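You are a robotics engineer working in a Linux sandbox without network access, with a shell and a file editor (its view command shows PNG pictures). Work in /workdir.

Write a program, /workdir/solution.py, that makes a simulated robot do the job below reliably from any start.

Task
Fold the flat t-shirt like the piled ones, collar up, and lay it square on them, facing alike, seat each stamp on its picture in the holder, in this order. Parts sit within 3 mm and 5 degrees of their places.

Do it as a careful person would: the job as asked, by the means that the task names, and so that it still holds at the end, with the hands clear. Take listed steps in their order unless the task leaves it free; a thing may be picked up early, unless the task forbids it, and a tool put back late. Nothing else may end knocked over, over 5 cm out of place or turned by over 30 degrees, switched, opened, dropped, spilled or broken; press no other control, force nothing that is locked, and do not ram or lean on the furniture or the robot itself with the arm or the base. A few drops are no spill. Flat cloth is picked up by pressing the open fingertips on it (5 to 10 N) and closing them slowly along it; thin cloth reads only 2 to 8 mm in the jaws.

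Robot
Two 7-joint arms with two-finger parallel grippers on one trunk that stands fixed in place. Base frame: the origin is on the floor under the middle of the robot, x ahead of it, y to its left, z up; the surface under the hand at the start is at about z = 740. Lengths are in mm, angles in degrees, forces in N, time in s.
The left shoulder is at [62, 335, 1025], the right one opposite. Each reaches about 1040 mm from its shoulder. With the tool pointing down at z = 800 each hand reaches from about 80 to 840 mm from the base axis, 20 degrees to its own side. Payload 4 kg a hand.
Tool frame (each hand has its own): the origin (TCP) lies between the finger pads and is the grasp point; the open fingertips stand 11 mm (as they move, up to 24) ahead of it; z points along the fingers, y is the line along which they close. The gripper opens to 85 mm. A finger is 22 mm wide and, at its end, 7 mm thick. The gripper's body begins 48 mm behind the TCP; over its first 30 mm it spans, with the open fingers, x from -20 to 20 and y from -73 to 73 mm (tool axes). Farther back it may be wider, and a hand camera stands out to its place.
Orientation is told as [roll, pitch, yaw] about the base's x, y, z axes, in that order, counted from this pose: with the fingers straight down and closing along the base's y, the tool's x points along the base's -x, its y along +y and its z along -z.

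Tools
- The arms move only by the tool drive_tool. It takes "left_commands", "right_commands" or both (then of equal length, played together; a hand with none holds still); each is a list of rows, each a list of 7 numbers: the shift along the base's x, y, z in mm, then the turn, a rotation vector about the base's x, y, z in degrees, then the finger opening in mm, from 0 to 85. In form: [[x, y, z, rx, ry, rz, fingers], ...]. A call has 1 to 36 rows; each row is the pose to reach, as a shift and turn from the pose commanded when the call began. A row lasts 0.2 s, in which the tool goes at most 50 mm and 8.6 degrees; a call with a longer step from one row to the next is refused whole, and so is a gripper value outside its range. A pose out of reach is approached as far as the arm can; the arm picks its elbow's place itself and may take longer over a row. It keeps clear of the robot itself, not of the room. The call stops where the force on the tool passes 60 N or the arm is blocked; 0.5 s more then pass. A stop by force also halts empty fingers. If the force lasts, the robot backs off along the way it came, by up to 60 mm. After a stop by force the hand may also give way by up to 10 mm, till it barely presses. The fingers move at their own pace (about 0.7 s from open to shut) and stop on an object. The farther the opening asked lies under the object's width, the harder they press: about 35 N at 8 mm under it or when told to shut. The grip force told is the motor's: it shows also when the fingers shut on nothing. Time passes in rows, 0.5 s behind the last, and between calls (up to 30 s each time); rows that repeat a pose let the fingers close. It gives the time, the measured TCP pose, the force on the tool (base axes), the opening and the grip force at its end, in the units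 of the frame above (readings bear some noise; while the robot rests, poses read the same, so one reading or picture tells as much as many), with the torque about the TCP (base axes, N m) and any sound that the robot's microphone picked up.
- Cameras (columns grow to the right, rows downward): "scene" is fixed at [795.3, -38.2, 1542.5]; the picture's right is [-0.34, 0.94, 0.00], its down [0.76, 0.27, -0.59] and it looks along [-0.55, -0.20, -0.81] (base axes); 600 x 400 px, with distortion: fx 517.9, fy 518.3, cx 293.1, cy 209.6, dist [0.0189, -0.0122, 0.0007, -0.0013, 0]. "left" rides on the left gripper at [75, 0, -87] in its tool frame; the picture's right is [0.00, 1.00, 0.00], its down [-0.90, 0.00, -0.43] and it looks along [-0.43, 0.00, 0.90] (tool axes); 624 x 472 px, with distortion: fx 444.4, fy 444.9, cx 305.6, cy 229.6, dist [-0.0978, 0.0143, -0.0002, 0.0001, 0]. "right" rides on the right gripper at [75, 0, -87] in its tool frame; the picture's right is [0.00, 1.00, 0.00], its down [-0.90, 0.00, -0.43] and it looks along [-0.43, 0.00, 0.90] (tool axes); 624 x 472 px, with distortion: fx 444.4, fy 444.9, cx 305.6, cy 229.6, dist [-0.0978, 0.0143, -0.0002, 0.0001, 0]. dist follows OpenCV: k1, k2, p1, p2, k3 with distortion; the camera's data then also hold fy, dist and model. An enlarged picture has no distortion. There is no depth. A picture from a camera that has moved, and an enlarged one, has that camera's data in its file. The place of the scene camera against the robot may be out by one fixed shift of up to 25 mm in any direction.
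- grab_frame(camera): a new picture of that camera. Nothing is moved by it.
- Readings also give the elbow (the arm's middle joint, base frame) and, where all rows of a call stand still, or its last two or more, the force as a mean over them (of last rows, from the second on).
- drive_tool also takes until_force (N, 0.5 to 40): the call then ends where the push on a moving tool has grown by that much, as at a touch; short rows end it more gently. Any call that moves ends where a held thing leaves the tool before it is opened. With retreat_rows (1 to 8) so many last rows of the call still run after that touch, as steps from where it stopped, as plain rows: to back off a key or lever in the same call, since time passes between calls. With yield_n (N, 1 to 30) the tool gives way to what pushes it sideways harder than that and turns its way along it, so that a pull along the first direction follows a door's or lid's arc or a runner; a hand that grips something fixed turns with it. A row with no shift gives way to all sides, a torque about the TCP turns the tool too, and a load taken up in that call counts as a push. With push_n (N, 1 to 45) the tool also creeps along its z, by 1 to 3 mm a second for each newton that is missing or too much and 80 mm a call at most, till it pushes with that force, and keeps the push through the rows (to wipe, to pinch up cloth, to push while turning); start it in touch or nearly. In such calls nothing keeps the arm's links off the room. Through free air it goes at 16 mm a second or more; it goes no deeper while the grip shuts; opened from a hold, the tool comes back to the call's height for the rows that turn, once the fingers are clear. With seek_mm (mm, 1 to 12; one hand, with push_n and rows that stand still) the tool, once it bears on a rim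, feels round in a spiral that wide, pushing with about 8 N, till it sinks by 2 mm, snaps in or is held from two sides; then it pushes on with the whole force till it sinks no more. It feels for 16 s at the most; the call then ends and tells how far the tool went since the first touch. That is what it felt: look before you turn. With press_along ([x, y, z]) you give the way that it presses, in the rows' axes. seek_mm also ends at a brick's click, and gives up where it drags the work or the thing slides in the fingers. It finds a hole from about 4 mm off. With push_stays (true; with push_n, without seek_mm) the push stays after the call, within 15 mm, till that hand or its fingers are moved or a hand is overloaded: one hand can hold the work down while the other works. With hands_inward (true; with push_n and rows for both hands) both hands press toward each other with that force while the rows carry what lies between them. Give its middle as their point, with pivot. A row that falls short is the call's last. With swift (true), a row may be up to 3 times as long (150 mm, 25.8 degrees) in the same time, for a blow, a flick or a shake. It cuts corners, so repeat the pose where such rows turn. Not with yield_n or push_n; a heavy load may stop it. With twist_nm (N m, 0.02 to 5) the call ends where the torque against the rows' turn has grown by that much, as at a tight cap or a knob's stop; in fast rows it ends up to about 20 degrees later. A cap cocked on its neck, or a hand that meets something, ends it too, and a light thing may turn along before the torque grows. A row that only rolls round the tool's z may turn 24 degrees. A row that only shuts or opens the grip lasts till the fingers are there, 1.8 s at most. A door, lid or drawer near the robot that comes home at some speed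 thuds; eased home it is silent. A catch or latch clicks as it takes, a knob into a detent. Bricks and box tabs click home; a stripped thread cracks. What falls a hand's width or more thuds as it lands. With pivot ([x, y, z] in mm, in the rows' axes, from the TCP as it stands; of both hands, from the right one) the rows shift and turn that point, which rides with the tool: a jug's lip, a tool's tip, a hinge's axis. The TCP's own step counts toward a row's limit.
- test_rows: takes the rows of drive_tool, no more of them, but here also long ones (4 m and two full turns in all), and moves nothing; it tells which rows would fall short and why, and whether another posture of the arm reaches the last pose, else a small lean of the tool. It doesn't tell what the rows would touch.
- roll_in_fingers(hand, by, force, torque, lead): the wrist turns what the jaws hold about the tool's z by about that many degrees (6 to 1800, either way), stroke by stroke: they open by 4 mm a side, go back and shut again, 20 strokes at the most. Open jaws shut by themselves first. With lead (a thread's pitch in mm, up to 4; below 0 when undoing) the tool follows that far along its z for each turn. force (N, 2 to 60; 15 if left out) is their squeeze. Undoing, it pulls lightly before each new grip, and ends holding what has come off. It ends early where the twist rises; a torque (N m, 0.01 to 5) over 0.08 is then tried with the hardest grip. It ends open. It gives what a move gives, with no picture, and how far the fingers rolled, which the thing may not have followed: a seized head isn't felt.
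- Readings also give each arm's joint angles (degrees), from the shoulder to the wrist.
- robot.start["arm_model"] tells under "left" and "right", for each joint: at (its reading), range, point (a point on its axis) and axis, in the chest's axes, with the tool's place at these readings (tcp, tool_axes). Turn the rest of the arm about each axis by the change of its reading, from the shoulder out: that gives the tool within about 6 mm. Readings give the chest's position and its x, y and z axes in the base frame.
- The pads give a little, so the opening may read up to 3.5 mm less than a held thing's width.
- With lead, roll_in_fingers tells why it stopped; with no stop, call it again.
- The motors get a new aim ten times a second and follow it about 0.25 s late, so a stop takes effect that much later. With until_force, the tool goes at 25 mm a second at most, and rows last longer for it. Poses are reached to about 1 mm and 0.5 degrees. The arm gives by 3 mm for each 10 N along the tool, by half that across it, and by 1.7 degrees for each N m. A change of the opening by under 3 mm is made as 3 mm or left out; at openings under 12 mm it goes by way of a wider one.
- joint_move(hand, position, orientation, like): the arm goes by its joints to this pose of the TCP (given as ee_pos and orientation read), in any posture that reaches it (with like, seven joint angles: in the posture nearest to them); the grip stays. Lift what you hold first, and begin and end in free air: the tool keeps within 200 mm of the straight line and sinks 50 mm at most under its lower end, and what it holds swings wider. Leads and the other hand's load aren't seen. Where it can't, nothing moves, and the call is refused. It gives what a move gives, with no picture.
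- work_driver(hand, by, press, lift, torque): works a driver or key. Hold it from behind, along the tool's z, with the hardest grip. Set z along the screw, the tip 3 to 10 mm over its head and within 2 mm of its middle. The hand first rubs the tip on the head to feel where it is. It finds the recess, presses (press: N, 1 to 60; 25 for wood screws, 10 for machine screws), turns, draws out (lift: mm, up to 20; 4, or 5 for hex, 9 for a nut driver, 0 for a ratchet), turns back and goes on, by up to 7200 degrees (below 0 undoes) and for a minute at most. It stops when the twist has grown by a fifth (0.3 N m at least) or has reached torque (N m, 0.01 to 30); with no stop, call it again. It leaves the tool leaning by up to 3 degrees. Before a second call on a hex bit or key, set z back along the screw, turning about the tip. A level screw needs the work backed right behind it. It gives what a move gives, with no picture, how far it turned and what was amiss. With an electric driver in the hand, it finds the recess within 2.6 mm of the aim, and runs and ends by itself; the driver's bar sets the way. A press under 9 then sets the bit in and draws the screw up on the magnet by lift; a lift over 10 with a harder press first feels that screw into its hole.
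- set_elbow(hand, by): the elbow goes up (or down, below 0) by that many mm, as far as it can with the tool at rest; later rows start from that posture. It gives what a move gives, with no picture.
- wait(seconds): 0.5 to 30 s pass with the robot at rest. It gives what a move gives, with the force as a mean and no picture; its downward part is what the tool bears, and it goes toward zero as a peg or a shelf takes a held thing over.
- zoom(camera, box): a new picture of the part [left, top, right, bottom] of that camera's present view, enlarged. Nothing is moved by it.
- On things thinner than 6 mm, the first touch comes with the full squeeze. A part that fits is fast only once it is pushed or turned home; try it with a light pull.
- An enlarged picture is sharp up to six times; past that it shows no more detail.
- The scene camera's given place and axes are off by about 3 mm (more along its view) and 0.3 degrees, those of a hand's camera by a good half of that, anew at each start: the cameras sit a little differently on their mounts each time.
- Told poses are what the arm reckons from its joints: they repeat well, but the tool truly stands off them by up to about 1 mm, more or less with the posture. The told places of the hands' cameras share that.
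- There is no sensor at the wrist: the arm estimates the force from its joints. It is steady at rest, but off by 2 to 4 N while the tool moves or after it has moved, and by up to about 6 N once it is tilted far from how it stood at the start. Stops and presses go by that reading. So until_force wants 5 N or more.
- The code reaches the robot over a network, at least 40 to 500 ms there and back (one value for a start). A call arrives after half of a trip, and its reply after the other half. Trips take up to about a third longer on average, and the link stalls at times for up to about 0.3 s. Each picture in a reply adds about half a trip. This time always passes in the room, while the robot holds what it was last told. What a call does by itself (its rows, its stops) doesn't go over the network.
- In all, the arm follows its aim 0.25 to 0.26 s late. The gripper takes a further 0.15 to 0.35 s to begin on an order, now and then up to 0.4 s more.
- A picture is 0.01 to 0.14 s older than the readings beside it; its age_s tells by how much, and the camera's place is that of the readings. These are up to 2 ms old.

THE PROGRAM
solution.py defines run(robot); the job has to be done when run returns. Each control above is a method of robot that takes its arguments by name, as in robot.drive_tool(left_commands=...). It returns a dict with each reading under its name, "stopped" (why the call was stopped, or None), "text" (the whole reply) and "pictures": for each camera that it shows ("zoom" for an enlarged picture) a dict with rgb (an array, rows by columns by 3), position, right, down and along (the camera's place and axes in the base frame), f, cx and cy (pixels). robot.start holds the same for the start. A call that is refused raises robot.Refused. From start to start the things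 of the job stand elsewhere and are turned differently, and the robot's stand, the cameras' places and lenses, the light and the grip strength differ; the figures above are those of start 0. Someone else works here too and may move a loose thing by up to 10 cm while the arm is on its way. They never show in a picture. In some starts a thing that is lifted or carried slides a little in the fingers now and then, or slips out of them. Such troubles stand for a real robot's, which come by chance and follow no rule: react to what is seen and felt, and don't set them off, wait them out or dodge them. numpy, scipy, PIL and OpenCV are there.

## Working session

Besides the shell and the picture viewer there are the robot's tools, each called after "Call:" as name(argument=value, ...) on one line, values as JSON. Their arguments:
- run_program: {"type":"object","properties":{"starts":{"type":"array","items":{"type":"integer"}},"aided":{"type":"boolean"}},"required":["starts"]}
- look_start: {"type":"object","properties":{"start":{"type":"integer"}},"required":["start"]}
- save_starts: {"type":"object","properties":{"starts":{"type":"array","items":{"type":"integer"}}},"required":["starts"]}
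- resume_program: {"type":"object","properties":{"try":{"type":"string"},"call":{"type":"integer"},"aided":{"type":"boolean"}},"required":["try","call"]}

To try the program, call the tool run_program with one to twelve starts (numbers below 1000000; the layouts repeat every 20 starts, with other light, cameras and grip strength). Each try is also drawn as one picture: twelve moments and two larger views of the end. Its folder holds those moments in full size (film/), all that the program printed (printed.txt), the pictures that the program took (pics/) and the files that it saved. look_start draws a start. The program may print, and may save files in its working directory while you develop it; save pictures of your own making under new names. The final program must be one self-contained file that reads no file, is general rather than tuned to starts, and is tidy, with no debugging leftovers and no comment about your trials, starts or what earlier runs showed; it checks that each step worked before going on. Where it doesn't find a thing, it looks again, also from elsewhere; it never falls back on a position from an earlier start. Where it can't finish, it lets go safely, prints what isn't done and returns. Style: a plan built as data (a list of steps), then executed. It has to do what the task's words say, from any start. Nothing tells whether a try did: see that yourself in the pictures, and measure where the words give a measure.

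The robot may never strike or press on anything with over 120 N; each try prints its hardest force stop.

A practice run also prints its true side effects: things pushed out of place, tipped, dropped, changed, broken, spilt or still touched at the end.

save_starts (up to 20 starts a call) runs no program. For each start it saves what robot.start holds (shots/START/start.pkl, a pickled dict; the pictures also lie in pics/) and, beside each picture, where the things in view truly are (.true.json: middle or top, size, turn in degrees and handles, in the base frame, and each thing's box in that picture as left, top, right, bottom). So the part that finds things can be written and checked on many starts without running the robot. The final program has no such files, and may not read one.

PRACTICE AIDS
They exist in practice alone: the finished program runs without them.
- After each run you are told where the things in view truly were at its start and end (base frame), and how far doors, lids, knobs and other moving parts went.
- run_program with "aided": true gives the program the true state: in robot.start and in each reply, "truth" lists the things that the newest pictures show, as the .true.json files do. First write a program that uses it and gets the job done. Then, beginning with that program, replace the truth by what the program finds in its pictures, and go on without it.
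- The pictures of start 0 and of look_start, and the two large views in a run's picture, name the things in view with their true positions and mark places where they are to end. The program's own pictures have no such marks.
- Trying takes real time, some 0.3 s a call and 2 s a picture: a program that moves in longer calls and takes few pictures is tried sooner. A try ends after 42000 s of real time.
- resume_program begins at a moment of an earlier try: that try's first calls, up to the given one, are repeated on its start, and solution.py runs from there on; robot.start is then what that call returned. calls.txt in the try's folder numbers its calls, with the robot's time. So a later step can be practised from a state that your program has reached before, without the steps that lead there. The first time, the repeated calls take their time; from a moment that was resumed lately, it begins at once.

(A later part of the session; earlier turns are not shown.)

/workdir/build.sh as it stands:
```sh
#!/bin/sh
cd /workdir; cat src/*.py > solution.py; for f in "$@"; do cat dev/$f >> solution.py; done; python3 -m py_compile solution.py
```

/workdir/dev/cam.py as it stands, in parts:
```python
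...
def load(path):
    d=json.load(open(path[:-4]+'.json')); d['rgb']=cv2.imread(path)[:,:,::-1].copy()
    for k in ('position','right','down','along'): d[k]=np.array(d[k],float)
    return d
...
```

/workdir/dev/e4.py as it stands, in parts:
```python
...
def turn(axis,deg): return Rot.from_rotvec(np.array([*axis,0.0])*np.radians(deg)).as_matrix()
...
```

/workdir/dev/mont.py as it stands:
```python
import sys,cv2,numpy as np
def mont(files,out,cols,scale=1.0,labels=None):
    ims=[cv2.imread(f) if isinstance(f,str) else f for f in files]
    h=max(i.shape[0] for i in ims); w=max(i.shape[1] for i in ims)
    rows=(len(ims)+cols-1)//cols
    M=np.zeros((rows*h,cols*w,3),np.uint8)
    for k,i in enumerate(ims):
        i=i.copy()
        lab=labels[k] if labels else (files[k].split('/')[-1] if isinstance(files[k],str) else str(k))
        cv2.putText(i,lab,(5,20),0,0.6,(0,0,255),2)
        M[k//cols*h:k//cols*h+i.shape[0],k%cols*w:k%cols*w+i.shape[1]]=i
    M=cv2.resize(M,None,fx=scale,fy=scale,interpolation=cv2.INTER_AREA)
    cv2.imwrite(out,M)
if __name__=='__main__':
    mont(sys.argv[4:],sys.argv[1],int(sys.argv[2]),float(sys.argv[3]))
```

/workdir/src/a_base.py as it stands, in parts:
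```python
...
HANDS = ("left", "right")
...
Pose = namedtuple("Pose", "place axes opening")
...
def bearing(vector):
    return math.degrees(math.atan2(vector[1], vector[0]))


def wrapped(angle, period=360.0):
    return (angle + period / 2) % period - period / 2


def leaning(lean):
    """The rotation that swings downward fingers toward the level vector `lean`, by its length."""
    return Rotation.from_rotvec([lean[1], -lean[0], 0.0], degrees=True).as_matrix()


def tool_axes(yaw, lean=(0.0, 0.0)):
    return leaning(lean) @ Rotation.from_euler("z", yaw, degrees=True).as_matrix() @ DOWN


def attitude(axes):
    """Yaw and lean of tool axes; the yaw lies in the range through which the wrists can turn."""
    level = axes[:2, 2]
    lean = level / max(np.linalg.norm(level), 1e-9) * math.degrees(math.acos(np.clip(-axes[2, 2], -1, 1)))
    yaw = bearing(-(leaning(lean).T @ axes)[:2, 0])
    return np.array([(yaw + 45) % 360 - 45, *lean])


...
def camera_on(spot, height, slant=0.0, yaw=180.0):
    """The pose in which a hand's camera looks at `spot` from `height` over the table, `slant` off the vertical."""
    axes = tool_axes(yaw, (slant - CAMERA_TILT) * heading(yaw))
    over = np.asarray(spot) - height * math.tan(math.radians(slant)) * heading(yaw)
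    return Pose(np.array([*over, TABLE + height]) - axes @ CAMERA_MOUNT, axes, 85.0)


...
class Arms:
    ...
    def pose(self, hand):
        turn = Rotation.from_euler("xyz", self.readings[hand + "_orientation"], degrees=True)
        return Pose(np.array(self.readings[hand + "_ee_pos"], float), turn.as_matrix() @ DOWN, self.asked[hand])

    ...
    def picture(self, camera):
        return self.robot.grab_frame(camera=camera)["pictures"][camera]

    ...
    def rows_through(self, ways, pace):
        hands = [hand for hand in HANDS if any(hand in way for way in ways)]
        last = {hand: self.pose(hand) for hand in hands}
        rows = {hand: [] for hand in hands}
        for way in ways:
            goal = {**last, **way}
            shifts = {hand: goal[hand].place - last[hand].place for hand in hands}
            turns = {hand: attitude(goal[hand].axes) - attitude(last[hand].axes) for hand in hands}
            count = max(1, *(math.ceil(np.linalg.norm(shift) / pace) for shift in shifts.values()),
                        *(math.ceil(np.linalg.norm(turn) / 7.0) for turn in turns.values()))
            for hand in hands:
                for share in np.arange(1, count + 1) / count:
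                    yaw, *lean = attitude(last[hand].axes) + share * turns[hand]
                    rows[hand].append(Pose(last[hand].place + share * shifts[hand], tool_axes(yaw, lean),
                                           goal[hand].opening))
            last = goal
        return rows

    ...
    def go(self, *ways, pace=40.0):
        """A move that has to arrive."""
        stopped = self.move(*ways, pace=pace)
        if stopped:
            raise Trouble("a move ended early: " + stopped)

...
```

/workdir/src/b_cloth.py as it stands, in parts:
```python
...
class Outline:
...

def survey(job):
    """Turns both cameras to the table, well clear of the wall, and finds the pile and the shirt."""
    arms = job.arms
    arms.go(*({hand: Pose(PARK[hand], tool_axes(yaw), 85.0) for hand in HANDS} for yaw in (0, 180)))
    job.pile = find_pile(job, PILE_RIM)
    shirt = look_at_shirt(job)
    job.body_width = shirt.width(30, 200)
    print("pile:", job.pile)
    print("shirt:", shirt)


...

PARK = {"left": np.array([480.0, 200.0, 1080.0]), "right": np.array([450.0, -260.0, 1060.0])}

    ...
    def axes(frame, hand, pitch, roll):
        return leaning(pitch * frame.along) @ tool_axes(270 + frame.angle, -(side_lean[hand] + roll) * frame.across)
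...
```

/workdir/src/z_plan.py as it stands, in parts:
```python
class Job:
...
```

```bash
cd /workdir && python3 -c "
import pickle,numpy as np
np.set_printoptions(suppress=True,precision=0,linewidth=200)
for s in range(20):
    d=pickle.load(open(f'shots/{s}/start.pkl','rb'))
    print(s,'L',np.array(d['left_ee_pos']),np.array(d['left_joint angles']),'R',np.array(d['right_ee_pos']),np.array(d['right_joint angles']),np.array(d['right_elbow']), np.array(d['right_orientation']))
print(d['arm_model']['right']['range'],d['arm_model']['left']['range'])
print(d.keys())
"; cat runs/010_start3/dbg.txt runs/010_start3/printed.txt; cat shots/3/pics/*scene.true.json | head -c 3000
```

```text
0 L [ 538.   74. 1077.] [ 18.  35. -22.  55.  12.  92. 144.] R [ 468. -417. 1025.] [  24.   20.   50.   92.  -16.   75. -151.] [ 199. -278. 1418.] [ 0. -0.  0.]
1 L [ 457.   49. 1018.] [ 23.  27. -20.  78.   9.  76. 137.] R [ 506. -370. 1004.] [  29.   26.   51.   90.  -21.   74. -154.] [ 230. -246. 1401.] [ 0. -0.  0.]
2 L [533. 103. 988.] [  9.  35. -30.  73.  17.  76. 142.] R [ 494. -369. 1084.] [  38.   26.   69.   81.  -24.   89. -151.] [ 217. -220. 1400.] [ 0. -0.  0.]
3 L [ 446.  111. 1044.] [  7.  22. -33.  83.  12.  78. 140.] R [ 453. -301. 1039.] [-38.  22. -59.  92.  19.  77. 156.] [ 174. -429. 1418.] [ 0. -0.  0.]
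4 L [ 376.   24. 1055.] [ 40.  18.  -6.  83.   2.  79. 134.] R [ 337. -313. 1047.] [-107.  -37.  -63.  108.  -33.   91. -131.] [ 127.  -79. 1356.] [ 0. -0.  0.]
5 L [ 450.   91. 1037.] [ 14.  24. -26.  81.  10.  78. 139.] R [ 430. -333. 1077.] [  61.   22.   87.   94.  -22.   85. -153.] [ 147. -195. 1414.] [ 0. -0.  0.]
6 L [ 526.  137. 1008.] [  1.  33. -38.  75.  20.  78. 142.] R [ 521. -409. 1064.] [  25.   29.   59.   77.  -24.   87. -148.] [ 250. -250. 1392.] [ 0. -0.  0.]
7 L [459.  35. 984.] [ 24.  30. -20.  80.  11.  72. 135.] R [ 528. -409. 1064.] [  24.   29.   57.   76.  -24.   87. -149.] [ 255. -254. 1390.] [ 0. -0.  0.]
8 L [ 375.   34. 1043.] [ 25.  20. -26.  85.   8.  77. 129.] R [ 465. -420. 1074.] [  29.   20.   59.   86.  -17.   84. -150.] [ 192. -267. 1419.] [0. 0. 0.]
9 L [ 532.  109. 1005.] [  8.  34. -30.  72.  17.  79. 142.] R [ 549. -364.  982.] [  34.   41.   71.   84.  -39.   82. -143.] [ 298. -181. 1338.] [0. 0. 0.]
10 L [ 374.   37. 1059.] [ 25.  19. -25.  83.   8.  80. 130.] R [ 432. -329. 1056.] [120. -29.  92.  96.  29.  84. 149.] [ 167. -495. 1397.] [-0.  0.  0.]
11 L [ 376.    1. 1014.] [ 46.  22.  -1.  85.   0.  73. 134.] R [ 433. -459. 1000.] [  10.   16.   39.  100.  -11.   68. -149.] [ 180. -315. 1428.] [0. 0. 0.]
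12 L [ 542.   41. 1067.] [ 22.  38. -22.  51.  13.  93. 142.] R [ 479. -337.  997.] [  42.   26.   63.   96.  -24.   73. -154.] [ 206. -211. 1401.] [ 0. -0.  0.]
13 L [ 453.   77. 1051.] [ 21.  23. -18.  77.   7.  80. 141.] R [ 466. -419. 1028.] [  23.   20.   49.   92.  -15.   75. -151.] [ 196. -280. 1420.] [0. 0. 0.]
14 L [532. 113. 999.] [  8.  34. -30.  73.  17.  77. 142.] R [ 512. -362. 1086.] [  36.   28.   67.   77.  -26.   91. -152.] [ 233. -218. 1392.] [0. 0. 0.]
15 L [ 376.  -10. 1018.] [ 42.  23.  -7.  83.   3.  74. 131.] R [ 428. -457. 1069.] [  20.   14.   50.   91.  -10.   80. -149.] [ 160. -302. 1433.] [0. 0. 0.]
16 L [ 449.   98. 1057.] [ 17.  21. -21.  79.   8.  80. 142.] R [ 445. -311. 1074.] [-42.  20. -62.  88.  18.  82. 159.] [ 156. -428. 1423.] [0. 0. 0.]
17 L [458.  42. 979.] [ 24.  29. -18.  82.   9.  70. 137.] R [ 532. -333. 1000.] [  31.   30.   51.   85.  -23.   76. -158.] [ 246. -227. 1388.] [ 0. -0.  0.]
18 L [ 456.   61. 1022.] [ 21.  26. -20.  79.   9.  76. 138.] R [ 496. -402. 1083.] [  32.   27.   68.   80.  -24.   89. -147.] [ 229. -234. 1398.] [-0. -0.  0.]
19 L [ 539.   70. 1082.] [ 18.  35. -22.  54.  12.  93. 144.] R [ 486. -396. 1070.] [  29.   22.   56.   84.  -18.   84. -153.] [ 204. -259. 1414.] [ 0. -0.  0.]
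[[-175.0, 175.0], [-126.0, 126.0], [-175.0, 175.0], [2.0, 145.0], [-175.0, 175.0], [-117.0, 117.0], [-175.0, 175.0]] [[-175.0, 175.0], [-126.0, 126.0], [-175.0, 175.0], [2.0, 145.0], [-175.0, 175.0], [-117.0, 117.0], [-175.0, 175.0]]
dict_keys(['stopped', 'text', 'time_s', 'left_ee_pos', 'left_orientation', 'left_force', 'left_ft_torque', 'left_opening', 'left_finger_force', 'left_joint angles', 'left_elbow', 'right_ee_pos', 'right_orientation', 'right_force', 'right_ft_torque', 'right_opening', 'right_finger_force', 'right_joint angles', 'right_elbow', 'chest position', 'chest axes', 'pictures', 'arm_model'])
  #survey t2 w2 l 480 200 1056 F -0 2 -0 op 85.1 | r 450 -261 1037 F -1 1 -0 op 85.1 stopped in row 10 (right hand): the arm was blocked (upper arm on something outside); the commanded pose is now the measured one
not done: find the shirt and the pile a move ended early: stopped in row 10 (right hand): the arm was blocked (upper arm on something outside); the commanded pose is now the measured one
{"time_s": 0.0, "things": [{"name": "stamped yellow t-shirt", "centre": [618.0, 115.0, 742.0], "corners": [[382.0, 276.0, 742.0], [391.0, -57.0, 742.0], [739.0, -134.0, 742.0], [726.0, 370.0, 743.0]], "top_z": 749.0, "own_corners": [[382.0, 276.0, 742.0], [391.0, -57.0, 742.0], [739.0, -134.0, 742.0], [726.0, 370.0, 743.0]], "lies_open": 1.0, "neck": [821.0, 120.0, 742.0], "box": [209, 237, 536, 421]}, {"name": "wooden coffee stamp", "centre": [372.0, -184.0, 749.0], "size": [45.0, 45.0, 19.0], "yaw": -123.0, "tilt": 0, "foot_top_z": [740.0, 759.0], "box": [323, 181, 349, 205]}, {"name": "wooden cup stamp", "centre": [460.0, -173.0, 749.0], "size": [45.0, 45.0, 19.0], "yaw": -107.0, "tilt": 0, "foot_top_z": [740.0, 759.0], "box": [295, 205, 325, 233]}, {"name": "wooden steam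 stamp", "centre": [550.0, -175.0, 749.0], "size": [45.0, 45.0, 19.0], "yaw": -62.0, "tilt": 0, "foot_top_z": [740.0, 759.0], "box": [261, 231, 291, 259]}, {"name": "folded yellow t-shirt", "centre": [465.0, -355.0, 771.0], "size": [189.0, 229.0, 21.0], "yaw": -89.0, "tilt": 0, "foot_top_z": [761.0, 782.0], "box": [188, 122, 308, 213]}, {"name": "folded yellow t-shirt", "centre": [475.0, -351.0, 750.0], "size": [189.0, 229.0, 21.0], "yaw": -91.0, "tilt": 0, "foot_top_z": [738.0, 762.0], "box": [189, 165, 309, 222]}, {"name": "blue stamp holder", "centre": [660.0, -350.0, 747.0], "size": [192.0, 68.0, 15.0], "yaw": -90.0, "tilt": 0, "foot_top_z": [740.0, 755.0], "box": [132, 187, 218, 267]}, {"name": "brown ink cube", "centre": [770.0, -400.0, 749.0], "size": [40.0, 40.0, 18.0], "yaw": -90.0, "tilt": 0, "foot_top_z": [740.0, 758.0], "box": [96, 228, 126, 255]}]}
```

View /workdir/runs/010_start6/film.png

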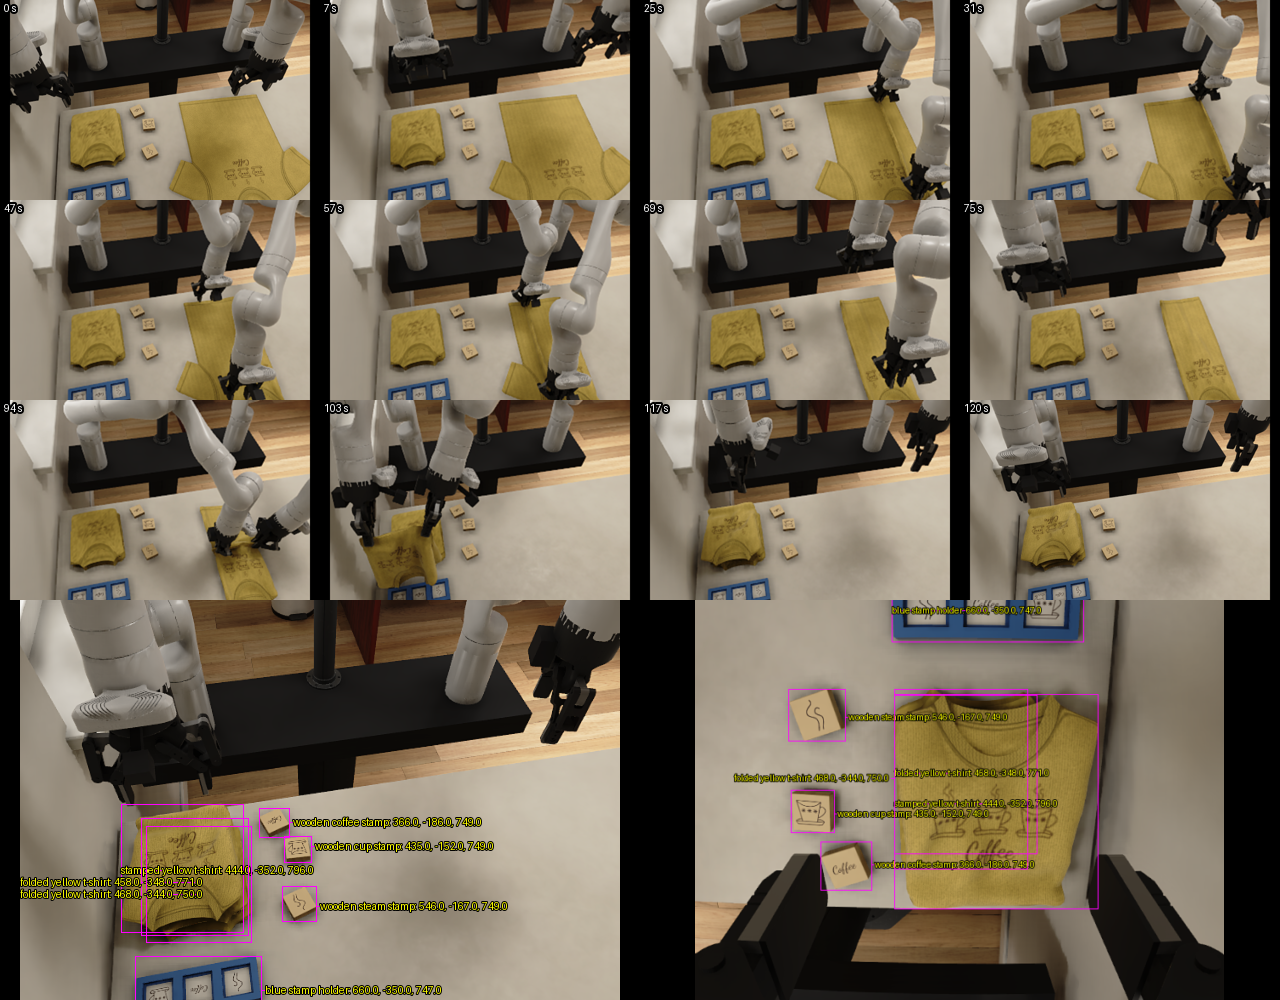

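```bash
cd /workdir && ls runs/010_start6/pics/*.png runs/008_start6/pics/*.png | tr '\n' ' '; tail -22 runs/010_start6/dbg.txt; python3 dev/mont.py dev/m.jpg 3 0.8 $(ls runs/010_start6/pics/*zoom*.png | head -9)
```

```text
runs/008_start6/pics/000_left.png runs/008_start6/pics/000_right.png runs/008_start6/pics/000_scene.png runs/008_start6/pics/004_right.png runs/008_start6/pics/006_left.png runs/008_start6/pics/008_left.png runs/008_start6/pics/015_zoom.png runs/008_start6/pics/017_zoom.png runs/008_start6/pics/019_zoom.png runs/008_start6/pics/028_left.png runs/008_start6/pics/035_zoom.png runs/008_start6/pics/037_zoom.png runs/008_start6/pics/040_zoom.png runs/008_start6/pics/047_left.png runs/008_start6/pics/051_left.png runs/008_start6/pics/057_right.png runs/008_start6/pics/065_zoom.png runs/008_start6/pics/068_zoom.png runs/008_start6/pics/070_zoom.png runs/008_start6/pics/073_zoom.png runs/008_start6/pics/080_right.png runs/010_start6/pics/000_left.png runs/010_start6/pics/000_right.png runs/010_start6/pics/000_scene.png runs/010_start6/pics/004_right.png runs/010_start6/pics/006_left.png runs/010_start6/pics/008_left.png runs/010_start6/pics/024_left.png runs/010_start6/pics/041_left.png runs/010_start6/pics/043_right.png runs/010_start6/pics/051_zoom.png runs/010_start6/pics/054_zoom.png runs/010_start6/pics/056_zoom.png runs/010_start6/pics/059_zoom.png runs/010_start6/pics/066_right.png   #tuck_sid t60 w261 l 775 208 905 F -0 1 -1 op 4.3 | r 387 225 908 F 0 -2 -1 op 4.9 
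  #tuck_sid t62 w279 l 773 103 794 F 0 0 -2 op 4.3 | r 384 121 789 F 0 -1 -1 op 4.9 
  #tuck_sid t64 w300 l 771 67 754 F 0 -0 -1 op 4.3 | r 383 85 751 F 1 -1 0 op 4.9 
  #tuck_sid t65 w310 l 771 67 754 F 0 0 -2 op 19.7 | r 382 85 751 F -0 -1 -1 op 20.0 
  #tuck_sid t67 w317 l 771 62 784 F 0 1 -3 op 19.7 | r 381 81 780 F 0 -1 -0 op 20.0 
  #tuck_sid t69 w318 l 771 62 944 F 0 1 -1 op 19.7 | r 382 80 940 F -1 -0 -1 op 20.0 
  #tuck_sid t72 w320 r 515 -320 1048 F -0 -1 -0 op 85.3 
  #find_clo t75 w322 l 543 119 1178 F -0 1 -1 op 85.3 
  #find_clo t76 w323 r 515 -320 1047 F 0 -1 -0 op 85.3 
  #fold_ont t81 w326 l 595 303 1018 F 0 1 -2 op 60.5 | r 514 -56 1016 F 0 -1 -0 op 59.9 
  #pinch t83 w327 l 590 206 778 F 1 1 -0 op 60.5 | r 582 73 775 F 0 -0 -0 op 59.9 
  #pinch t85 w332 l 589 208 748 F 0 1 0 op 60.5 | r 581 73 745 F -1 -1 -1 op 59.9 
  #pinch t94 w445 l 590 205 746 F 0 -1 6 op 5.9 | r 583 74 744 F 0 1 7 op 7.6 
  #fold_ont t98 w488 l 588 206 1008 F 1 -0 -3 op 5.9 | r 580 73 1004 F 1 -1 -0 op 6.8 
  #fold_ont t103 w534 l 602 -283 1015 F 2 0 -1 op 5.9 | r 601 -416 1011 F 0 -1 -1 op 6.8 
  #fold_ont t107 w587 l 454 -287 866 F 1 1 -2 op 5.7 | r 458 -417 864 F 0 -0 -0 op 6.8 
  #fold_ont t109 w620 l 374 -287 807 F 2 0 -1 op 5.7 | r 374 -418 803 F -1 -0 0 op 6.8 
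  #fold_ont t111 w645 l 374 -287 807 F 1 -0 -0 op 25.7 | r 374 -418 803 F -1 -0 1 op 25.7 
  #fold_ont t112 w657 l 365 -287 845 F 1 0 -0 op 25.7 | r 368 -419 841 F -2 -0 -0 op 25.7 
  #fold_ont t114 w658 l 425 -286 975 F 2 -1 -1 op 25.7 | r 427 -417 972 F -1 -1 -1 op 25.7 
  #fold_ont t117 w660 l 481 200 1056 F 0 -1 0 op 85.3 | r 451 -260 1036 F 0 -1 -1 op 85.3 
  #find_clo t120 w662 r 516 -320 1047 F -0 -1 0 op 85.3 
```

View /workdir/dev/m.jpg

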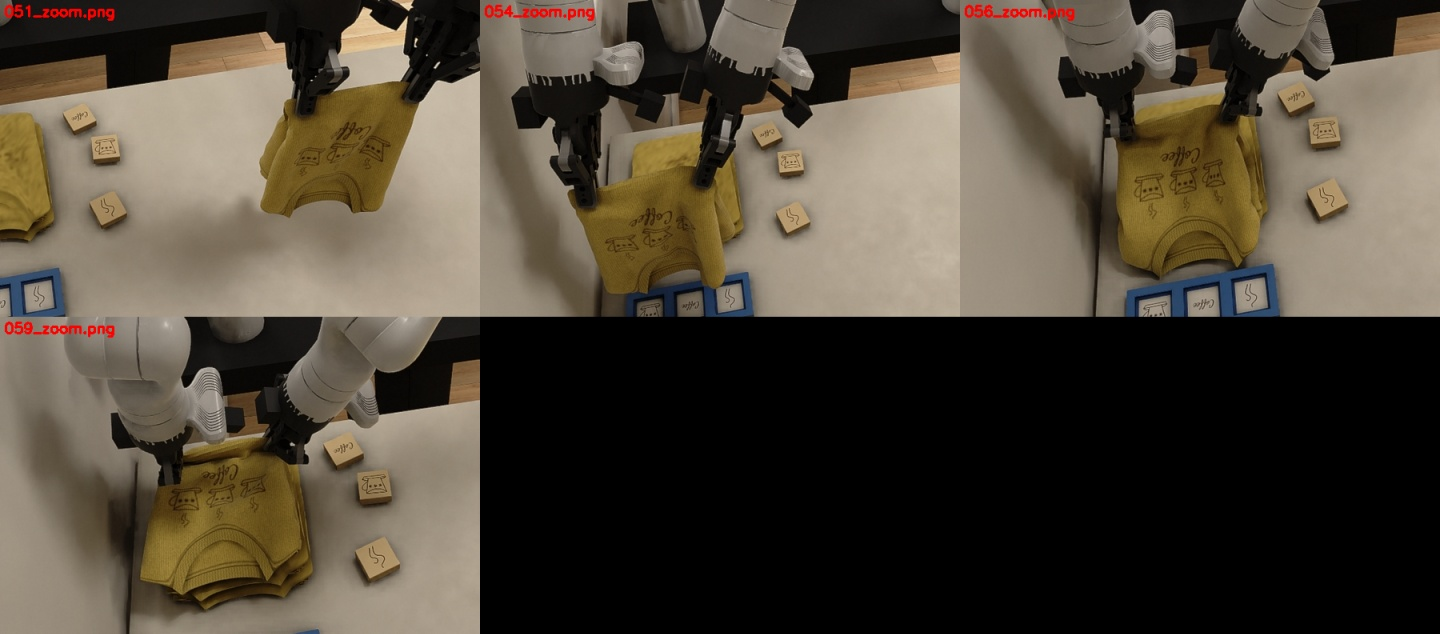

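```bash
cd /workdir
python3 - <<'E'
import re
p='/workdir/src/a_base.py'; s=open(p).read()
s=s.replace('''    """Yaw and lean of tool axes; the yaw lies in the range through which the wrists can turn."""''','''    """Yaw and lean of tool axes."""''')
s=s.replace('''    yaw = bearing(-(leaning(lean).T @ axes)[:2, 0])
    return np.array([(yaw + 45) % 360 - 45, *lean])''','''    return np.array([bearing(-(leaning(lean).T @ axes)[:2, 0]), *lean])''')
s=s.replace("turns = {hand: attitude(goal[hand].axes) - attitude(last[hand].axes) for hand in hands}","turns = {hand: wrapped(attitude(goal[hand].axes) - attitude(last[hand].axes)) for hand in hands}")
open(p,'w').write(s)
p='/workdir/src/b_cloth.py'; s=open(p).read()
s=s.replace('''    arms.go(*({hand: Pose(PARK[hand], tool_axes(yaw), 85.0) for hand in HANDS} for yaw in (0, 180)))
''','''    turn_cameras_out(arms)
''')
s=s.replace('''def survey(job):''','''def turn_cameras_out(arms):
    """Turns both hands half round, each the way that unwinds its last joint."""
    ways = {hand: 1 if (arms.readings[hand + "_joint angles"][6] > 0) == (hand == "left") else -1 for hand in HANDS}
    arms.go(*({hand: Pose(PARK[hand], tool_axes(ways[hand] * turn), 85.0) for hand in HANDS} for turn in (0, 90, 180)))


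def survey(job):''')
open(p,'w').write(s)
E
cat > dev/t3.py <<'E'

def run(robot):
    job=Job(robot); arms=job.arms
    J=lambda:print(*[(np.round(arms.readings[h+'_joint angles']).astype(int).tolist(),np.round(arms.readings[h+'_elbow']).astype(int).tolist()) for h in HANDS[1:]])
    turn_cameras_out(arms); J()
    arms.go({'right':camera_on((380,-320),430,15)}); J()
    arms.go({'right':Pose(np.array([420,-100,950.]),tool_axes(180),85)}); J()
    arms.go({'right':Pose(np.array([420,-300,1000.]),tool_axes(270),85)}); J()
E
./build.sh dbg.py t3.py
```

```text
(no output)
```

Call:
run_program(starts=[3,4,10,16,5])

```text
start 3: the program ran to its end; ended at 13 s after 4 calls; force stops 0; side effects: none; picture: runs/011_start3/film.png
truly, at the start (base frame, mm): stamped yellow t-shirt middle [618.0, 115.0, 742.0], its own corners (two of the hem, then the upper outer ends) [[382.0, 276.0, 742.0], [391.0, -57.0, 742.0], [739.0, -134.0, 742.0], [726.0, 370.0, 743.0]], the middle of its top edge [821.0, 120.0, 742.0], 100% lying open; wooden coffee stamp middle [372.0, -184.0, 749.0], turned -123.0 degrees; wooden cup stamp middle [460.0, -173.0, 749.0], turned -107.0 degrees; wooden steam stamp middle [550.0, -175.0, 749.0], turned -62.0 degrees; folded yellow t-shirt middle [465.0, -355.0, 771.0], turned -89.0 degrees; folded yellow t-shirt middle [475.0, -351.0, 750.0], turned -91.0 degrees; blue stamp holder middle [660.0, -350.0, 747.0], turned -90.0 degrees; brown ink cube middle [770.0, -400.0, 749.0], turned -90.0 degrees
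truly, at the end (base frame, mm): stamped yellow t-shirt middle [618.0, 115.0, 742.0], its own corners (two of the hem, then the upper outer ends) [[382.0, 276.0, 742.0], [391.0, -57.0, 742.0], [739.0, -134.0, 742.0], [726.0, 370.0, 743.0]], the middle of its top edge [821.0, 120.0, 742.0], 100% lying open; wooden coffee stamp middle [372.0, -184.0, 749.0], turned -123.0 degrees; wooden cup stamp middle [460.0, -173.0, 749.0], turned -107.0 degrees; wooden steam stamp middle [550.0, -175.0, 749.0], turned -62.0 degrees; folded yellow t-shirt middle [465.0, -355.0, 771.0], turned -89.0 degrees; folded yellow t-shirt middle [475.0, -351.0, 750.0], turned -91.0 degrees; blue stamp holder middle [660.0, -350.0, 747.0], turned -90.0 degrees; brown ink cube middle [770.0, -400.0, 749.0], turned -90.0 degrees
([-6, 13, -21, 90, 5, 78, -15], [153, -346, 1435])
([-15, 3, -18, 100, 1, 67, -3], [77, -340, 1445])
([13, 24, -28, 97, 12, 62, -44], [229, -298, 1409])
([-34, 16, -48, 103, 13, 67, 72], [145, -396, 1431])

start 4: the program ran to its end; ended at 14 s after 4 calls; force stops 0; side effects: none; picture: runs/011_start4/film.png
truly, at the start (base frame, mm): stamped yellow t-shirt middle [490.0, 140.0, 742.0], its own corners (two of the hem, then the upper outer ends) [[258.0, 306.0, 742.0], [259.0, -27.0, 742.0], [606.0, -112.0, 743.0], [604.0, 393.0, 743.0]], the middle of its top edge [693.0, 141.0, 742.0], 100% lying open; wooden coffee stamp middle [259.0, -128.0, 749.0], turned -92.0 degrees; wooden cup stamp middle [373.0, -185.0, 749.0], turned -91.0 degrees; wooden steam stamp middle [453.0, -160.0, 749.0], turned -83.0 degrees; folded yellow t-shirt middle [359.0, -355.0, 771.0], turned -84.0 degrees; folded yellow t-shirt middle [371.0, -347.0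, 750.0], turned -87.0 degrees; blue stamp holder middle [560.0, -350.0, 747.0], turned -90.0 degrees
truly, at the end (base frame, mm): stamped yellow t-shirt middle [490.0, 140.0, 742.0], its own corners (two of the hem, then the upper outer ends) [[258.0, 306.0, 742.0], [259.0, -27.0, 742.0], [606.0, -112.0, 743.0], [604.0, 393.0, 743.0]], the middle of its top edge [693.0, 141.0, 742.0], 100% lying open; wooden coffee stamp middle [259.0, -128.0, 749.0], turned -92.0 degrees; wooden cup stamp middle [373.0, -185.0, 749.0], turned -91.0 degrees; wooden steam stamp middle [453.0, -160.0, 749.0], turned -83.0 degrees; folded yellow t-shirt middle [359.0, -355.0, 771.0], turned -84.0 degrees; folded yellow t-shirt middle [371.0, -347.0, 750.0], turned -87.0 degrees; blue stamp holder middle [560.0, -350.0, 747.0], turned -90.0 degrees; brown ink cube middle [670.0, -400.0, 749.0], turned -90.0 degrees
([-133, -18, -125, 89, -15, 81, 9], [143, -219, 1422])
([-126, -6, -119, 99, -7, 68, 9], [78, -280, 1443])
([-118, -27, -133, 97, -22, 65, -9], [140, -148, 1396])
([-148, -13, -142, 103, -8, 67, 99], [133, -264, 1434])

start 10: the program crashed; ended at 14 s after 4 calls; force stops 0; side effects: none; picture: runs/011_start10/film.png
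truly, at the start (base frame, mm): stamped yellow t-shirt middle [581.0, 70.0, 742.0], its own corners (two of the hem, then the upper outer ends) [[349.0, 237.0, 742.0], [350.0, -96.0, 742.0], [696.0, -182.0, 743.0], [696.0, 323.0, 743.0]], the middle of its top edge [784.0, 70.0, 742.0], 100% lying open; wooden coffee stamp middle [348.0, -139.0, 749.0], turned -85.0 degrees; wooden cup stamp middle [425.0, -146.0, 749.0], turned -100.0 degrees; wooden steam stamp middle [544.0, -186.0, 749.0], turned -110.0 degrees; folded yellow t-shirt middle [447.0, -357.0, 771.0], turned -91.0 degrees; folded yellow t-shirt middle [458.0, -356.0, 750.0], turned -94.0 degrees; blue stamp holder middle [660.0, -350.0, 747.0], turned -90.0 degrees
truly, at the end (base frame, mm): stamped yellow t-shirt middle [581.0, 70.0, 742.0], its own corners (two of the hem, then the upper outer ends) [[349.0, 237.0, 742.0], [350.0, -96.0, 742.0], [696.0, -182.0, 743.0], [696.0, 323.0, 743.0]], the middle of its top edge [784.0, 70.0, 742.0], 100% lying open; wooden coffee stamp middle [348.0, -139.0, 749.0], turned -85.0 degrees; wooden cup stamp middle [425.0, -146.0, 749.0], turned -100.0 degrees; wooden steam stamp middle [544.0, -186.0, 749.0], turned -110.0 degrees; folded yellow t-shirt middle [447.0, -357.0, 771.0], turned -91.0 degrees; folded yellow t-shirt middle [458.0, -356.0, 750.0], turned -94.0 degrees; blue stamp holder middle [660.0, -350.0, 747.0], turned -90.0 degrees
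([152, -15, 135, 91, 11, 78, -19], [161, -365, 1432])
([134, -1, 136, 102, 1, 67, 1], [75, -322, 1446])
([171, -32, 122, 99, 29, 66, -58], [275, -348, 1386])
Traceback (most recent call last):
  File "solution.py", line 510, in run
    arms.go({'right':Pose(np.array([420,-300,1000.]),tool_axes(270),85)}); J()
    ~~~~~~~^^^^^^^^^^^^^^^^^^^^^^^^^^^^^^^^^^^^^^^^^^^^^^^^^^^^^^^^^^^^^^
  File "solution.py", line 162, in go
    raise Trouble("a move ended early: " + stopped)
<run_path>.Trouble: a move ended early: stopped in row 8 (right hand): the arm was blocked (upper arm on something outside); the commanded pose is now the measured one

start 16: the program ran to its end; ended at 14 s after 4 calls; force stops 0; side effects: none; picture: runs/011_start16/film.png
truly, at the start (base frame, mm): stamped yellow t-shirt middle [518.0, 141.0, 742.0], its own corners (two of the hem, then the upper outer ends) [[290.0, 311.0, 742.0], [284.0, -21.0, 742.0], [628.0, -113.0, 743.0], [637.0, 391.0, 743.0]], the middle of its top edge [721.0, 137.0, 742.0], 100% lying open; wooden coffee stamp middle [311.0, -168.0, 749.0], turned -76.0 degrees; wooden cup stamp middle [397.0, -143.0, 749.0], turned -69.0 degrees; wooden steam stamp middle [515.0, -126.0, 749.0], turned -93.0 degrees; folded yellow t-shirt middle [396.0, -346.0, 771.0], turned -88.0 degrees; folded yellow t-shirt middle [406.0, -342.0, 750.0], turned -91.0 degrees; blue stamp holder middle [610.0, -350.0, 747.0], turned -90.0 degrees; brown ink cube middle [720.0, -400.0, 749.0], turned -90.0 degrees
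truly, at the end (base frame, mm): stamped yellow t-shirt middle [518.0, 141.0, 742.0], its own corners (two of the hem, then the upper outer ends) [[290.0, 311.0, 742.0], [284.0, -21.0, 742.0], [628.0, -113.0, 743.0], [637.0, 391.0, 743.0]], the middle of its top edge [721.0, 137.0, 742.0], 100% lying open; wooden coffee stamp middle [311.0, -168.0, 749.0], turned -76.0 degrees; wooden cup stamp middle [397.0, -143.0, 749.0], turned -69.0 degrees; wooden steam stamp middle [515.0, -126.0, 749.0], turned -93.0 degrees; folded yellow t-shirt middle [396.0, -346.0, 771.0], turned -88.0 degrees; folded yellow t-shirt middle [406.0, -342.0, 750.0], turned -91.0 degrees; blue stamp holder middle [610.0, -350.0, 747.0], turned -90.0 degrees; brown ink cube middle [720.0, -400.0, 749.0], turned -90.0 degrees
([-7, 14, -22, 89, 5, 78, -15], [155, -348, 1434])
([-16, 3, -19, 100, 2, 67, -3], [76, -340, 1445])
([12, 25, -29, 98, 13, 62, -45], [230, -300, 1408])
([-35, 16, -50, 102, 13, 68, 71], [150, -402, 1430])

start 5: the program ran to its end; ended at 15 s after 4 calls; force stops 0; side effects: none; picture: runs/011_start5/film.png
truly, at the start (base frame, mm): stamped yellow t-shirt middle [481.0, 70.0, 742.0], its own corners (two of the hem, then the upper outer ends) [[250.0, 237.0, 742.0], [250.0, -96.0, 742.0], [596.0, -182.0, 743.0], [596.0, 322.0, 743.0]], the middle of its top edge [684.0, 70.0, 742.0], 100% lying open; wooden coffee stamp middle [275.0, -162.0, 749.0], turned -122.0 degrees; wooden cup stamp middle [366.0, -188.0, 749.0], turned -78.0 degrees; wooden steam stamp middle [437.0, -157.0, 749.0], turned -69.0 degrees; folded yellow t-shirt middle [346.0, -345.0, 771.0], turned -92.0 degrees; folded yellow t-shirt middle [356.0, -344.0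, 750.0], turned -95.0 degrees; blue stamp holder middle [560.0, -350.0, 747.0], turned -90.0 degrees; brown ink cube middle [670.0, -400.0, 749.0], turned -90.0 degrees
truly, at the end (base frame, mm): stamped yellow t-shirt middle [481.0, 70.0, 742.0], its own corners (two of the hem, then the upper outer ends) [[250.0, 237.0, 742.0], [250.0, -96.0, 742.0], [596.0, -182.0, 743.0], [596.0, 322.0, 743.0]], the middle of its top edge [684.0, 70.0, 742.0], 100% lying open; wooden coffee stamp middle [275.0, -162.0, 749.0], turned -122.0 degrees; wooden cup stamp middle [366.0, -188.0, 749.0], turned -78.0 degrees; wooden steam stamp middle [437.0, -157.0, 749.0], turned -69.0 degrees; folded yellow t-shirt middle [346.0, -345.0, 771.0], turned -92.0 degrees; folded yellow t-shirt middle [356.0, -344.0, 750.0], turned -95.0 degrees; blue stamp holder middle [560.0, -350.0, 747.0], turned -90.0 degrees; brown ink cube middle [670.0, -400.0, 749.0], turned -90.0 degrees
([40, 14, 39, 91, -8, 78, 0], [142, -269, 1433])
([40, 2, 40, 102, -1, 67, 0], [76, -325, 1445])
([54, 23, 30, 99, -13, 61, -20], [163, -200, 1412])
([21, 10, 19, 105, -4, 66, 89], [133, -308, 1439])
```

```bash
cd /workdir && python3 - <<'E'
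p='/workdir/src/b_cloth.py'; s=open(p).read()
a=s.index('def turn_cameras_out'); b=s.index('def survey(job)')
s=s[:a]+'''def take_posture(arms):
    """Brings the hands away from the wall, then turns the cameras outward and the elbows to the room."""
    arms.go({hand: Pose(PARK[hand], arms.pose(hand).axes, 85.0) for hand in HANDS})
    for hand in HANDS:
        arms.readings = arms.robot.joint_move(hand=hand, position=PARK[hand].tolist(), orientation=[0, 0, 180],
                                              like=POSTURE[hand])


'''+s[b:]
s=s.replace('turn_cameras_out(arms)','take_posture(arms)')
s=s.replace('''PARK = {"left"''','''POSTURE = {"left": [12, 18, -8, 85, 0, 78, -20], "right": [48, 18, 46, 91, -10, 78, 0]}
PARK = {"left"''')
open(p,'w').write(s)
E
cat > dev/t3.py <<'E'

def run(robot):
    job=Job(robot); arms=job.arms
    J=lambda:print(*[(np.round(arms.readings[h+'_joint angles']).astype(int).tolist(),np.round(arms.readings[h+'_elbow']).astype(int).tolist()) for h in HANDS[1:]])
    T={t['name']:np.array(t['centre']) for t in robot.start['truth']['things']} if isinstance(robot.start['truth'],dict) else {t['name']:np.array(t['centre']) for t in robot.start['truth']}
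    take_posture(arms); J(); print(arms.readings['left_joint angles'])
    H=T['blue stamp holder'][:2]
    arms.go({'right':camera_on((380,-320),430,15)}); J()
    arms.go({'right':Pose(np.array([420,-100,950.]),tool_axes(180),85)}); J()
    arms.go({'right':Pose(np.array([420,-300,1000.]),tool_axes(270),85)}); J()
    arms.go({'right':camera_on(H+[0,20],330,25,270)}); J(); arms.picture('right')
    arms.go({'right':camera_on(H+[0,20],230,10,180)}); J(); arms.picture('right')
    robot.zoom(camera='right',box=[160,110,460,340])
    arms.go({'right':camera_on(T['wooden cup stamp'][:2],330,10,180)}); J(); arms.picture('right')
    arms.go({'right':Pose(np.array([*T['wooden cup stamp'][:2],870.]),tool_axes(270),60)}); J(); arms.picture('right')
E
./build.sh dbg.py t3.py
```

```text
(no output)
```

Call:
run_program(starts=[4,10,16], aided=true)

```text
start 4: the program ran to its end; ended at 43 s after 15 calls; force stops 0; side effects: none; picture: runs/012_start4/film.png
truly, at the start (base frame, mm): stamped yellow t-shirt middle [490.0, 140.0, 742.0], its own corners (two of the hem, then the upper outer ends) [[258.0, 306.0, 742.0], [259.0, -27.0, 742.0], [606.0, -112.0, 743.0], [604.0, 393.0, 743.0]], the middle of its top edge [693.0, 141.0, 742.0], 100% lying open; wooden coffee stamp middle [259.0, -128.0, 749.0], turned -92.0 degrees; wooden cup stamp middle [373.0, -185.0, 749.0], turned -91.0 degrees; wooden steam stamp middle [453.0, -160.0, 749.0], turned -83.0 degrees; folded yellow t-shirt middle [359.0, -355.0, 771.0], turned -84.0 degrees; folded yellow t-shirt middle [371.0, -347.0, 750.0], turned -87.0 degrees; blue stamp holder middle [560.0, -350.0, 747.0], turned -90.0 degrees
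truly, at the end (base frame, mm): stamped yellow t-shirt middle [490.0, 140.0, 742.0], its own corners (two of the hem, then the upper outer ends) [[258.0, 306.0, 742.0], [259.0, -27.0, 742.0], [606.0, -112.0, 743.0], [604.0, 393.0, 743.0]], the middle of its top edge [693.0, 141.0, 742.0], 100% lying open; wooden coffee stamp middle [259.0, -128.0, 749.0], turned -92.0 degrees; wooden cup stamp middle [373.0, -185.0, 749.0], turned -91.0 degrees; wooden steam stamp middle [453.0, -160.0, 749.0], turned -83.0 degrees; folded yellow t-shirt middle [359.0, -355.0, 771.0], turned -84.0 degrees; folded yellow t-shirt middle [371.0, -347.0, 750.0], turned -87.0 degrees; blue stamp holder middle [560.0, -350.0, 747.0], turned -90.0 degrees; brown ink cube middle [670.0, -400.0, 749.0], turned -90.0 degrees
([44, 14, 44, 91, -10, 79, 1], [143, -261, 1432])
[13.8, 17.8, -4.2, 78.9, 1.1, 83.4, -18.1]
([45, 1, 44, 102, -1, 67, 0], [74, -326, 1445])
([57, 23, 34, 99, -14, 62, -18], [159, -191, 1410])
([24, 10, 22, 105, -4, 66, 90], [133, -304, 1438])
([23, 30, 23, 79, -12, 73, 91], [261, -252, 1386])
([28, 32, 40, 111, -39, 34, 36], [262, -233, 1381])
([96, 4, 69, 123, 5, 42, -30], [66, -293, 1444])
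([51, 22, 34, 121, -17, 42, 84], [165, -211, 1414])

start 10: the program ran to its end; ended at 43 s after 15 calls; force stops 0; side effects: none; picture: runs/012_start10/film.png
truly, at the start (base frame, mm): stamped yellow t-shirt middle [581.0, 70.0, 742.0], its own corners (two of the hem, then the upper outer ends) [[349.0, 237.0, 742.0], [350.0, -96.0, 742.0], [696.0, -182.0, 743.0], [696.0, 323.0, 743.0]], the middle of its top edge [784.0, 70.0, 742.0], 100% lying open; wooden coffee stamp middle [348.0, -139.0, 749.0], turned -85.0 degrees; wooden cup stamp middle [425.0, -146.0, 749.0], turned -100.0 degrees; wooden steam stamp middle [544.0, -186.0, 749.0], turned -110.0 degrees; folded yellow t-shirt middle [447.0, -357.0, 771.0], turned -91.0 degrees; folded yellow t-shirt middle [458.0, -356.0, 750.0], turned -94.0 degrees; blue stamp holder middle [660.0, -350.0, 747.0], turned -90.0 degrees
truly, at the end (base frame, mm): stamped yellow t-shirt middle [581.0, 70.0, 742.0], its own corners (two of the hem, then the upper outer ends) [[349.0, 237.0, 742.0], [350.0, -96.0, 742.0], [696.0, -182.0, 743.0], [696.0, 323.0, 743.0]], the middle of its top edge [784.0, 70.0, 742.0], 100% lying open; wooden coffee stamp middle [348.0, -139.0, 749.0], turned -85.0 degrees; wooden cup stamp middle [425.0, -146.0, 749.0], turned -100.0 degrees; wooden steam stamp middle [544.0, -186.0, 749.0], turned -110.0 degrees; folded yellow t-shirt middle [447.0, -357.0, 771.0], turned -91.0 degrees; folded yellow t-shirt middle [458.0, -356.0, 750.0], turned -94.0 degrees; blue stamp holder middle [660.0, -350.0, 747.0], turned -90.0 degrees; brown ink cube middle [770.0, -400.0, 749.0], turned -90.0 degrees
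([44, 14, 44, 91, -10, 79, 1], [141, -261, 1432])
[13.3, 17.9, -5.2, 78.8, 1.4, 83.5, -18.2]
([44, 2, 45, 102, -2, 67, 1], [76, -324, 1445])
([57, 23, 34, 99, -14, 62, -18], [158, -190, 1409])
([24, 10, 22, 105, -4, 66, 90], [134, -304, 1438])
([16, 45, 22, 52, -15, 85, 91], [348, -252, 1321])
([23, 42, 39, 90, -39, 45, 30], [325, -224, 1334])
([82, 18, 63, 113, -14, 45, -13], [87, -201, 1424])
([45, 28, 25, 109, -15, 47, 78], [203, -196, 1397])

start 16: the program ran to its end; ended at 42 s after 15 calls; force stops 0; side effects: none; picture: runs/012_start16/film.png
truly, at the start (base frame, mm): stamped yellow t-shirt middle [518.0, 141.0, 742.0], its own corners (two of the hem, then the upper outer ends) [[290.0, 311.0, 742.0], [284.0, -21.0, 742.0], [628.0, -113.0, 743.0], [637.0, 391.0, 743.0]], the middle of its top edge [721.0, 137.0, 742.0], 100% lying open; wooden coffee stamp middle [311.0, -168.0, 749.0], turned -76.0 degrees; wooden cup stamp middle [397.0, -143.0, 749.0], turned -69.0 degrees; wooden steam stamp middle [515.0, -126.0, 749.0], turned -93.0 degrees; folded yellow t-shirt middle [396.0, -346.0, 771.0], turned -88.0 degrees; folded yellow t-shirt middle [406.0, -342.0, 750.0], turned -91.0 degrees; blue stamp holder middle [610.0, -350.0, 747.0], turned -90.0 degrees; brown ink cube middle [720.0, -400.0, 749.0], turned -90.0 degrees
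truly, at the end (base frame, mm): stamped yellow t-shirt middle [518.0, 141.0, 742.0], its own corners (two of the hem, then the upper outer ends) [[290.0, 311.0, 742.0], [284.0, -21.0, 742.0], [628.0, -113.0, 743.0], [637.0, 391.0, 743.0]], the middle of its top edge [721.0, 137.0, 742.0], 100% lying open; wooden coffee stamp middle [311.0, -168.0, 749.0], turned -76.0 degrees; wooden cup stamp middle [397.0, -143.0, 749.0], turned -69.0 degrees; wooden steam stamp middle [515.0, -126.0, 749.0], turned -93.0 degrees; folded yellow t-shirt middle [396.0, -346.0, 771.0], turned -88.0 degrees; folded yellow t-shirt middle [406.0, -342.0, 750.0], turned -91.0 degrees; blue stamp holder middle [610.0, -350.0, 747.0], turned -90.0 degrees; brown ink cube middle [720.0, -400.0, 749.0], turned -90.0 degrees
([44, 14, 43, 91, -10, 79, 1], [142, -262, 1432])
[13.6, 18.0, -5.0, 78.6, 1.6, 83.7, -18.2]
([44, 1, 44, 102, -2, 67, 1], [75, -325, 1445])
([56, 23, 34, 99, -14, 62, -19], [159, -192, 1410])
([25, 10, 24, 105, -5, 66, 91], [134, -302, 1438])
([20, 37, 22, 67, -14, 78, 91], [303, -249, 1359])
([26, 37, 40, 101, -39, 40, 33], [294, -225, 1358])
([90, 14, 67, 117, -9, 44, -20], [69, -223, 1432])
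([49, 25, 27, 114, -16, 45, 77], [184, -197, 1404])
```

```bash
cd /workdir && ls runs/012_start4/pics/*.png; cat runs/012_start4/calls.txt | cut -c1-150; python3 dev/mont.py dev/m.jpg 3 0.8 $(ls runs/012_start4/pics/0[01]*.png | grep -v 000_ | head -5) runs/012_start16/pics/015_right.png
```

```text
runs/012_start4/pics/000_left.png
runs/012_start4/pics/000_right.png
runs/012_start4/pics/000_scene.png
runs/012_start4/pics/011_right.png
runs/012_start4/pics/014_right.png
runs/012_start4/pics/015_zoom.png
runs/012_start4/pics/017_right.png
runs/012_start4/pics/020_right.png
1 1.9 s drive_tool
2 12.1 s joint_move
3 20.3 s joint_move
4 21.5 s drive_tool
5 24.5 s drive_tool
6 28.7 s drive_tool
7 30.4 s drive_tool
8 30.8 s grab_frame
9 34.5 s drive_tool
10 34.8 s grab_frame
11 35.3 s zoom
12 37.8 s drive_tool
13 38.1 s grab_frame
14 41.9 s drive_tool
15 42.2 s grab_frame[ WARN:0@0.039] global loadsave.cpp:275 findDecoder imread_('runs/012_start16/pics/015_right.png'): can't open/read file: check file path/integrity
Traceback (most recent call last):
  File "/workdir/dev/mont.py", line 15, in <module>
    mont(sys.argv[4:],sys.argv[1],int(sys.argv[2]),float(sys.argv[3]))
    ~~~~^^^^^^^^^^^^^^^^^^^^^^^^^^^^^^^^^^^^^^^^^^^^^^^^^^^^^^^^^^^^^^
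  File "/workdir/dev/mont.py", line 4, in mont
    h=max(i.shape[0] for i in ims); w=max(i.shape[1] for i in ims)
  File "/workdir/dev/mont.py", line 4, in <genexpr>
    h=max(i.shape[0] for i in ims); w=max(i.shape[1] for i in ims)
          ^^^^^^^
AttributeError: 'NoneType' object has no attribute 'shape'
```

View /workdir/dev/m.jpg

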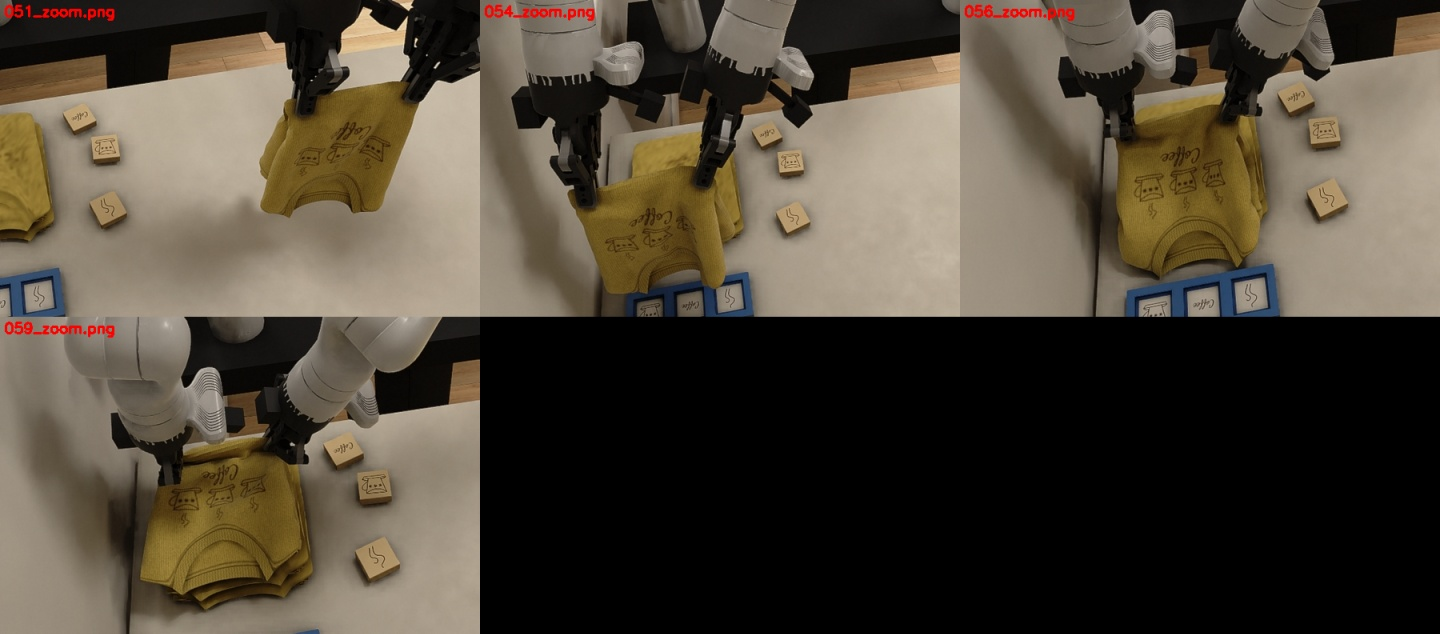

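```bash
cd /workdir && python3 dev/mont.py dev/m.jpg 3 0.8 $(ls runs/012_start4/pics/0[012]*.png | grep -v 000_ | head -5) runs/012_start16/pics/020_right.png
```

```text
(no output)
```

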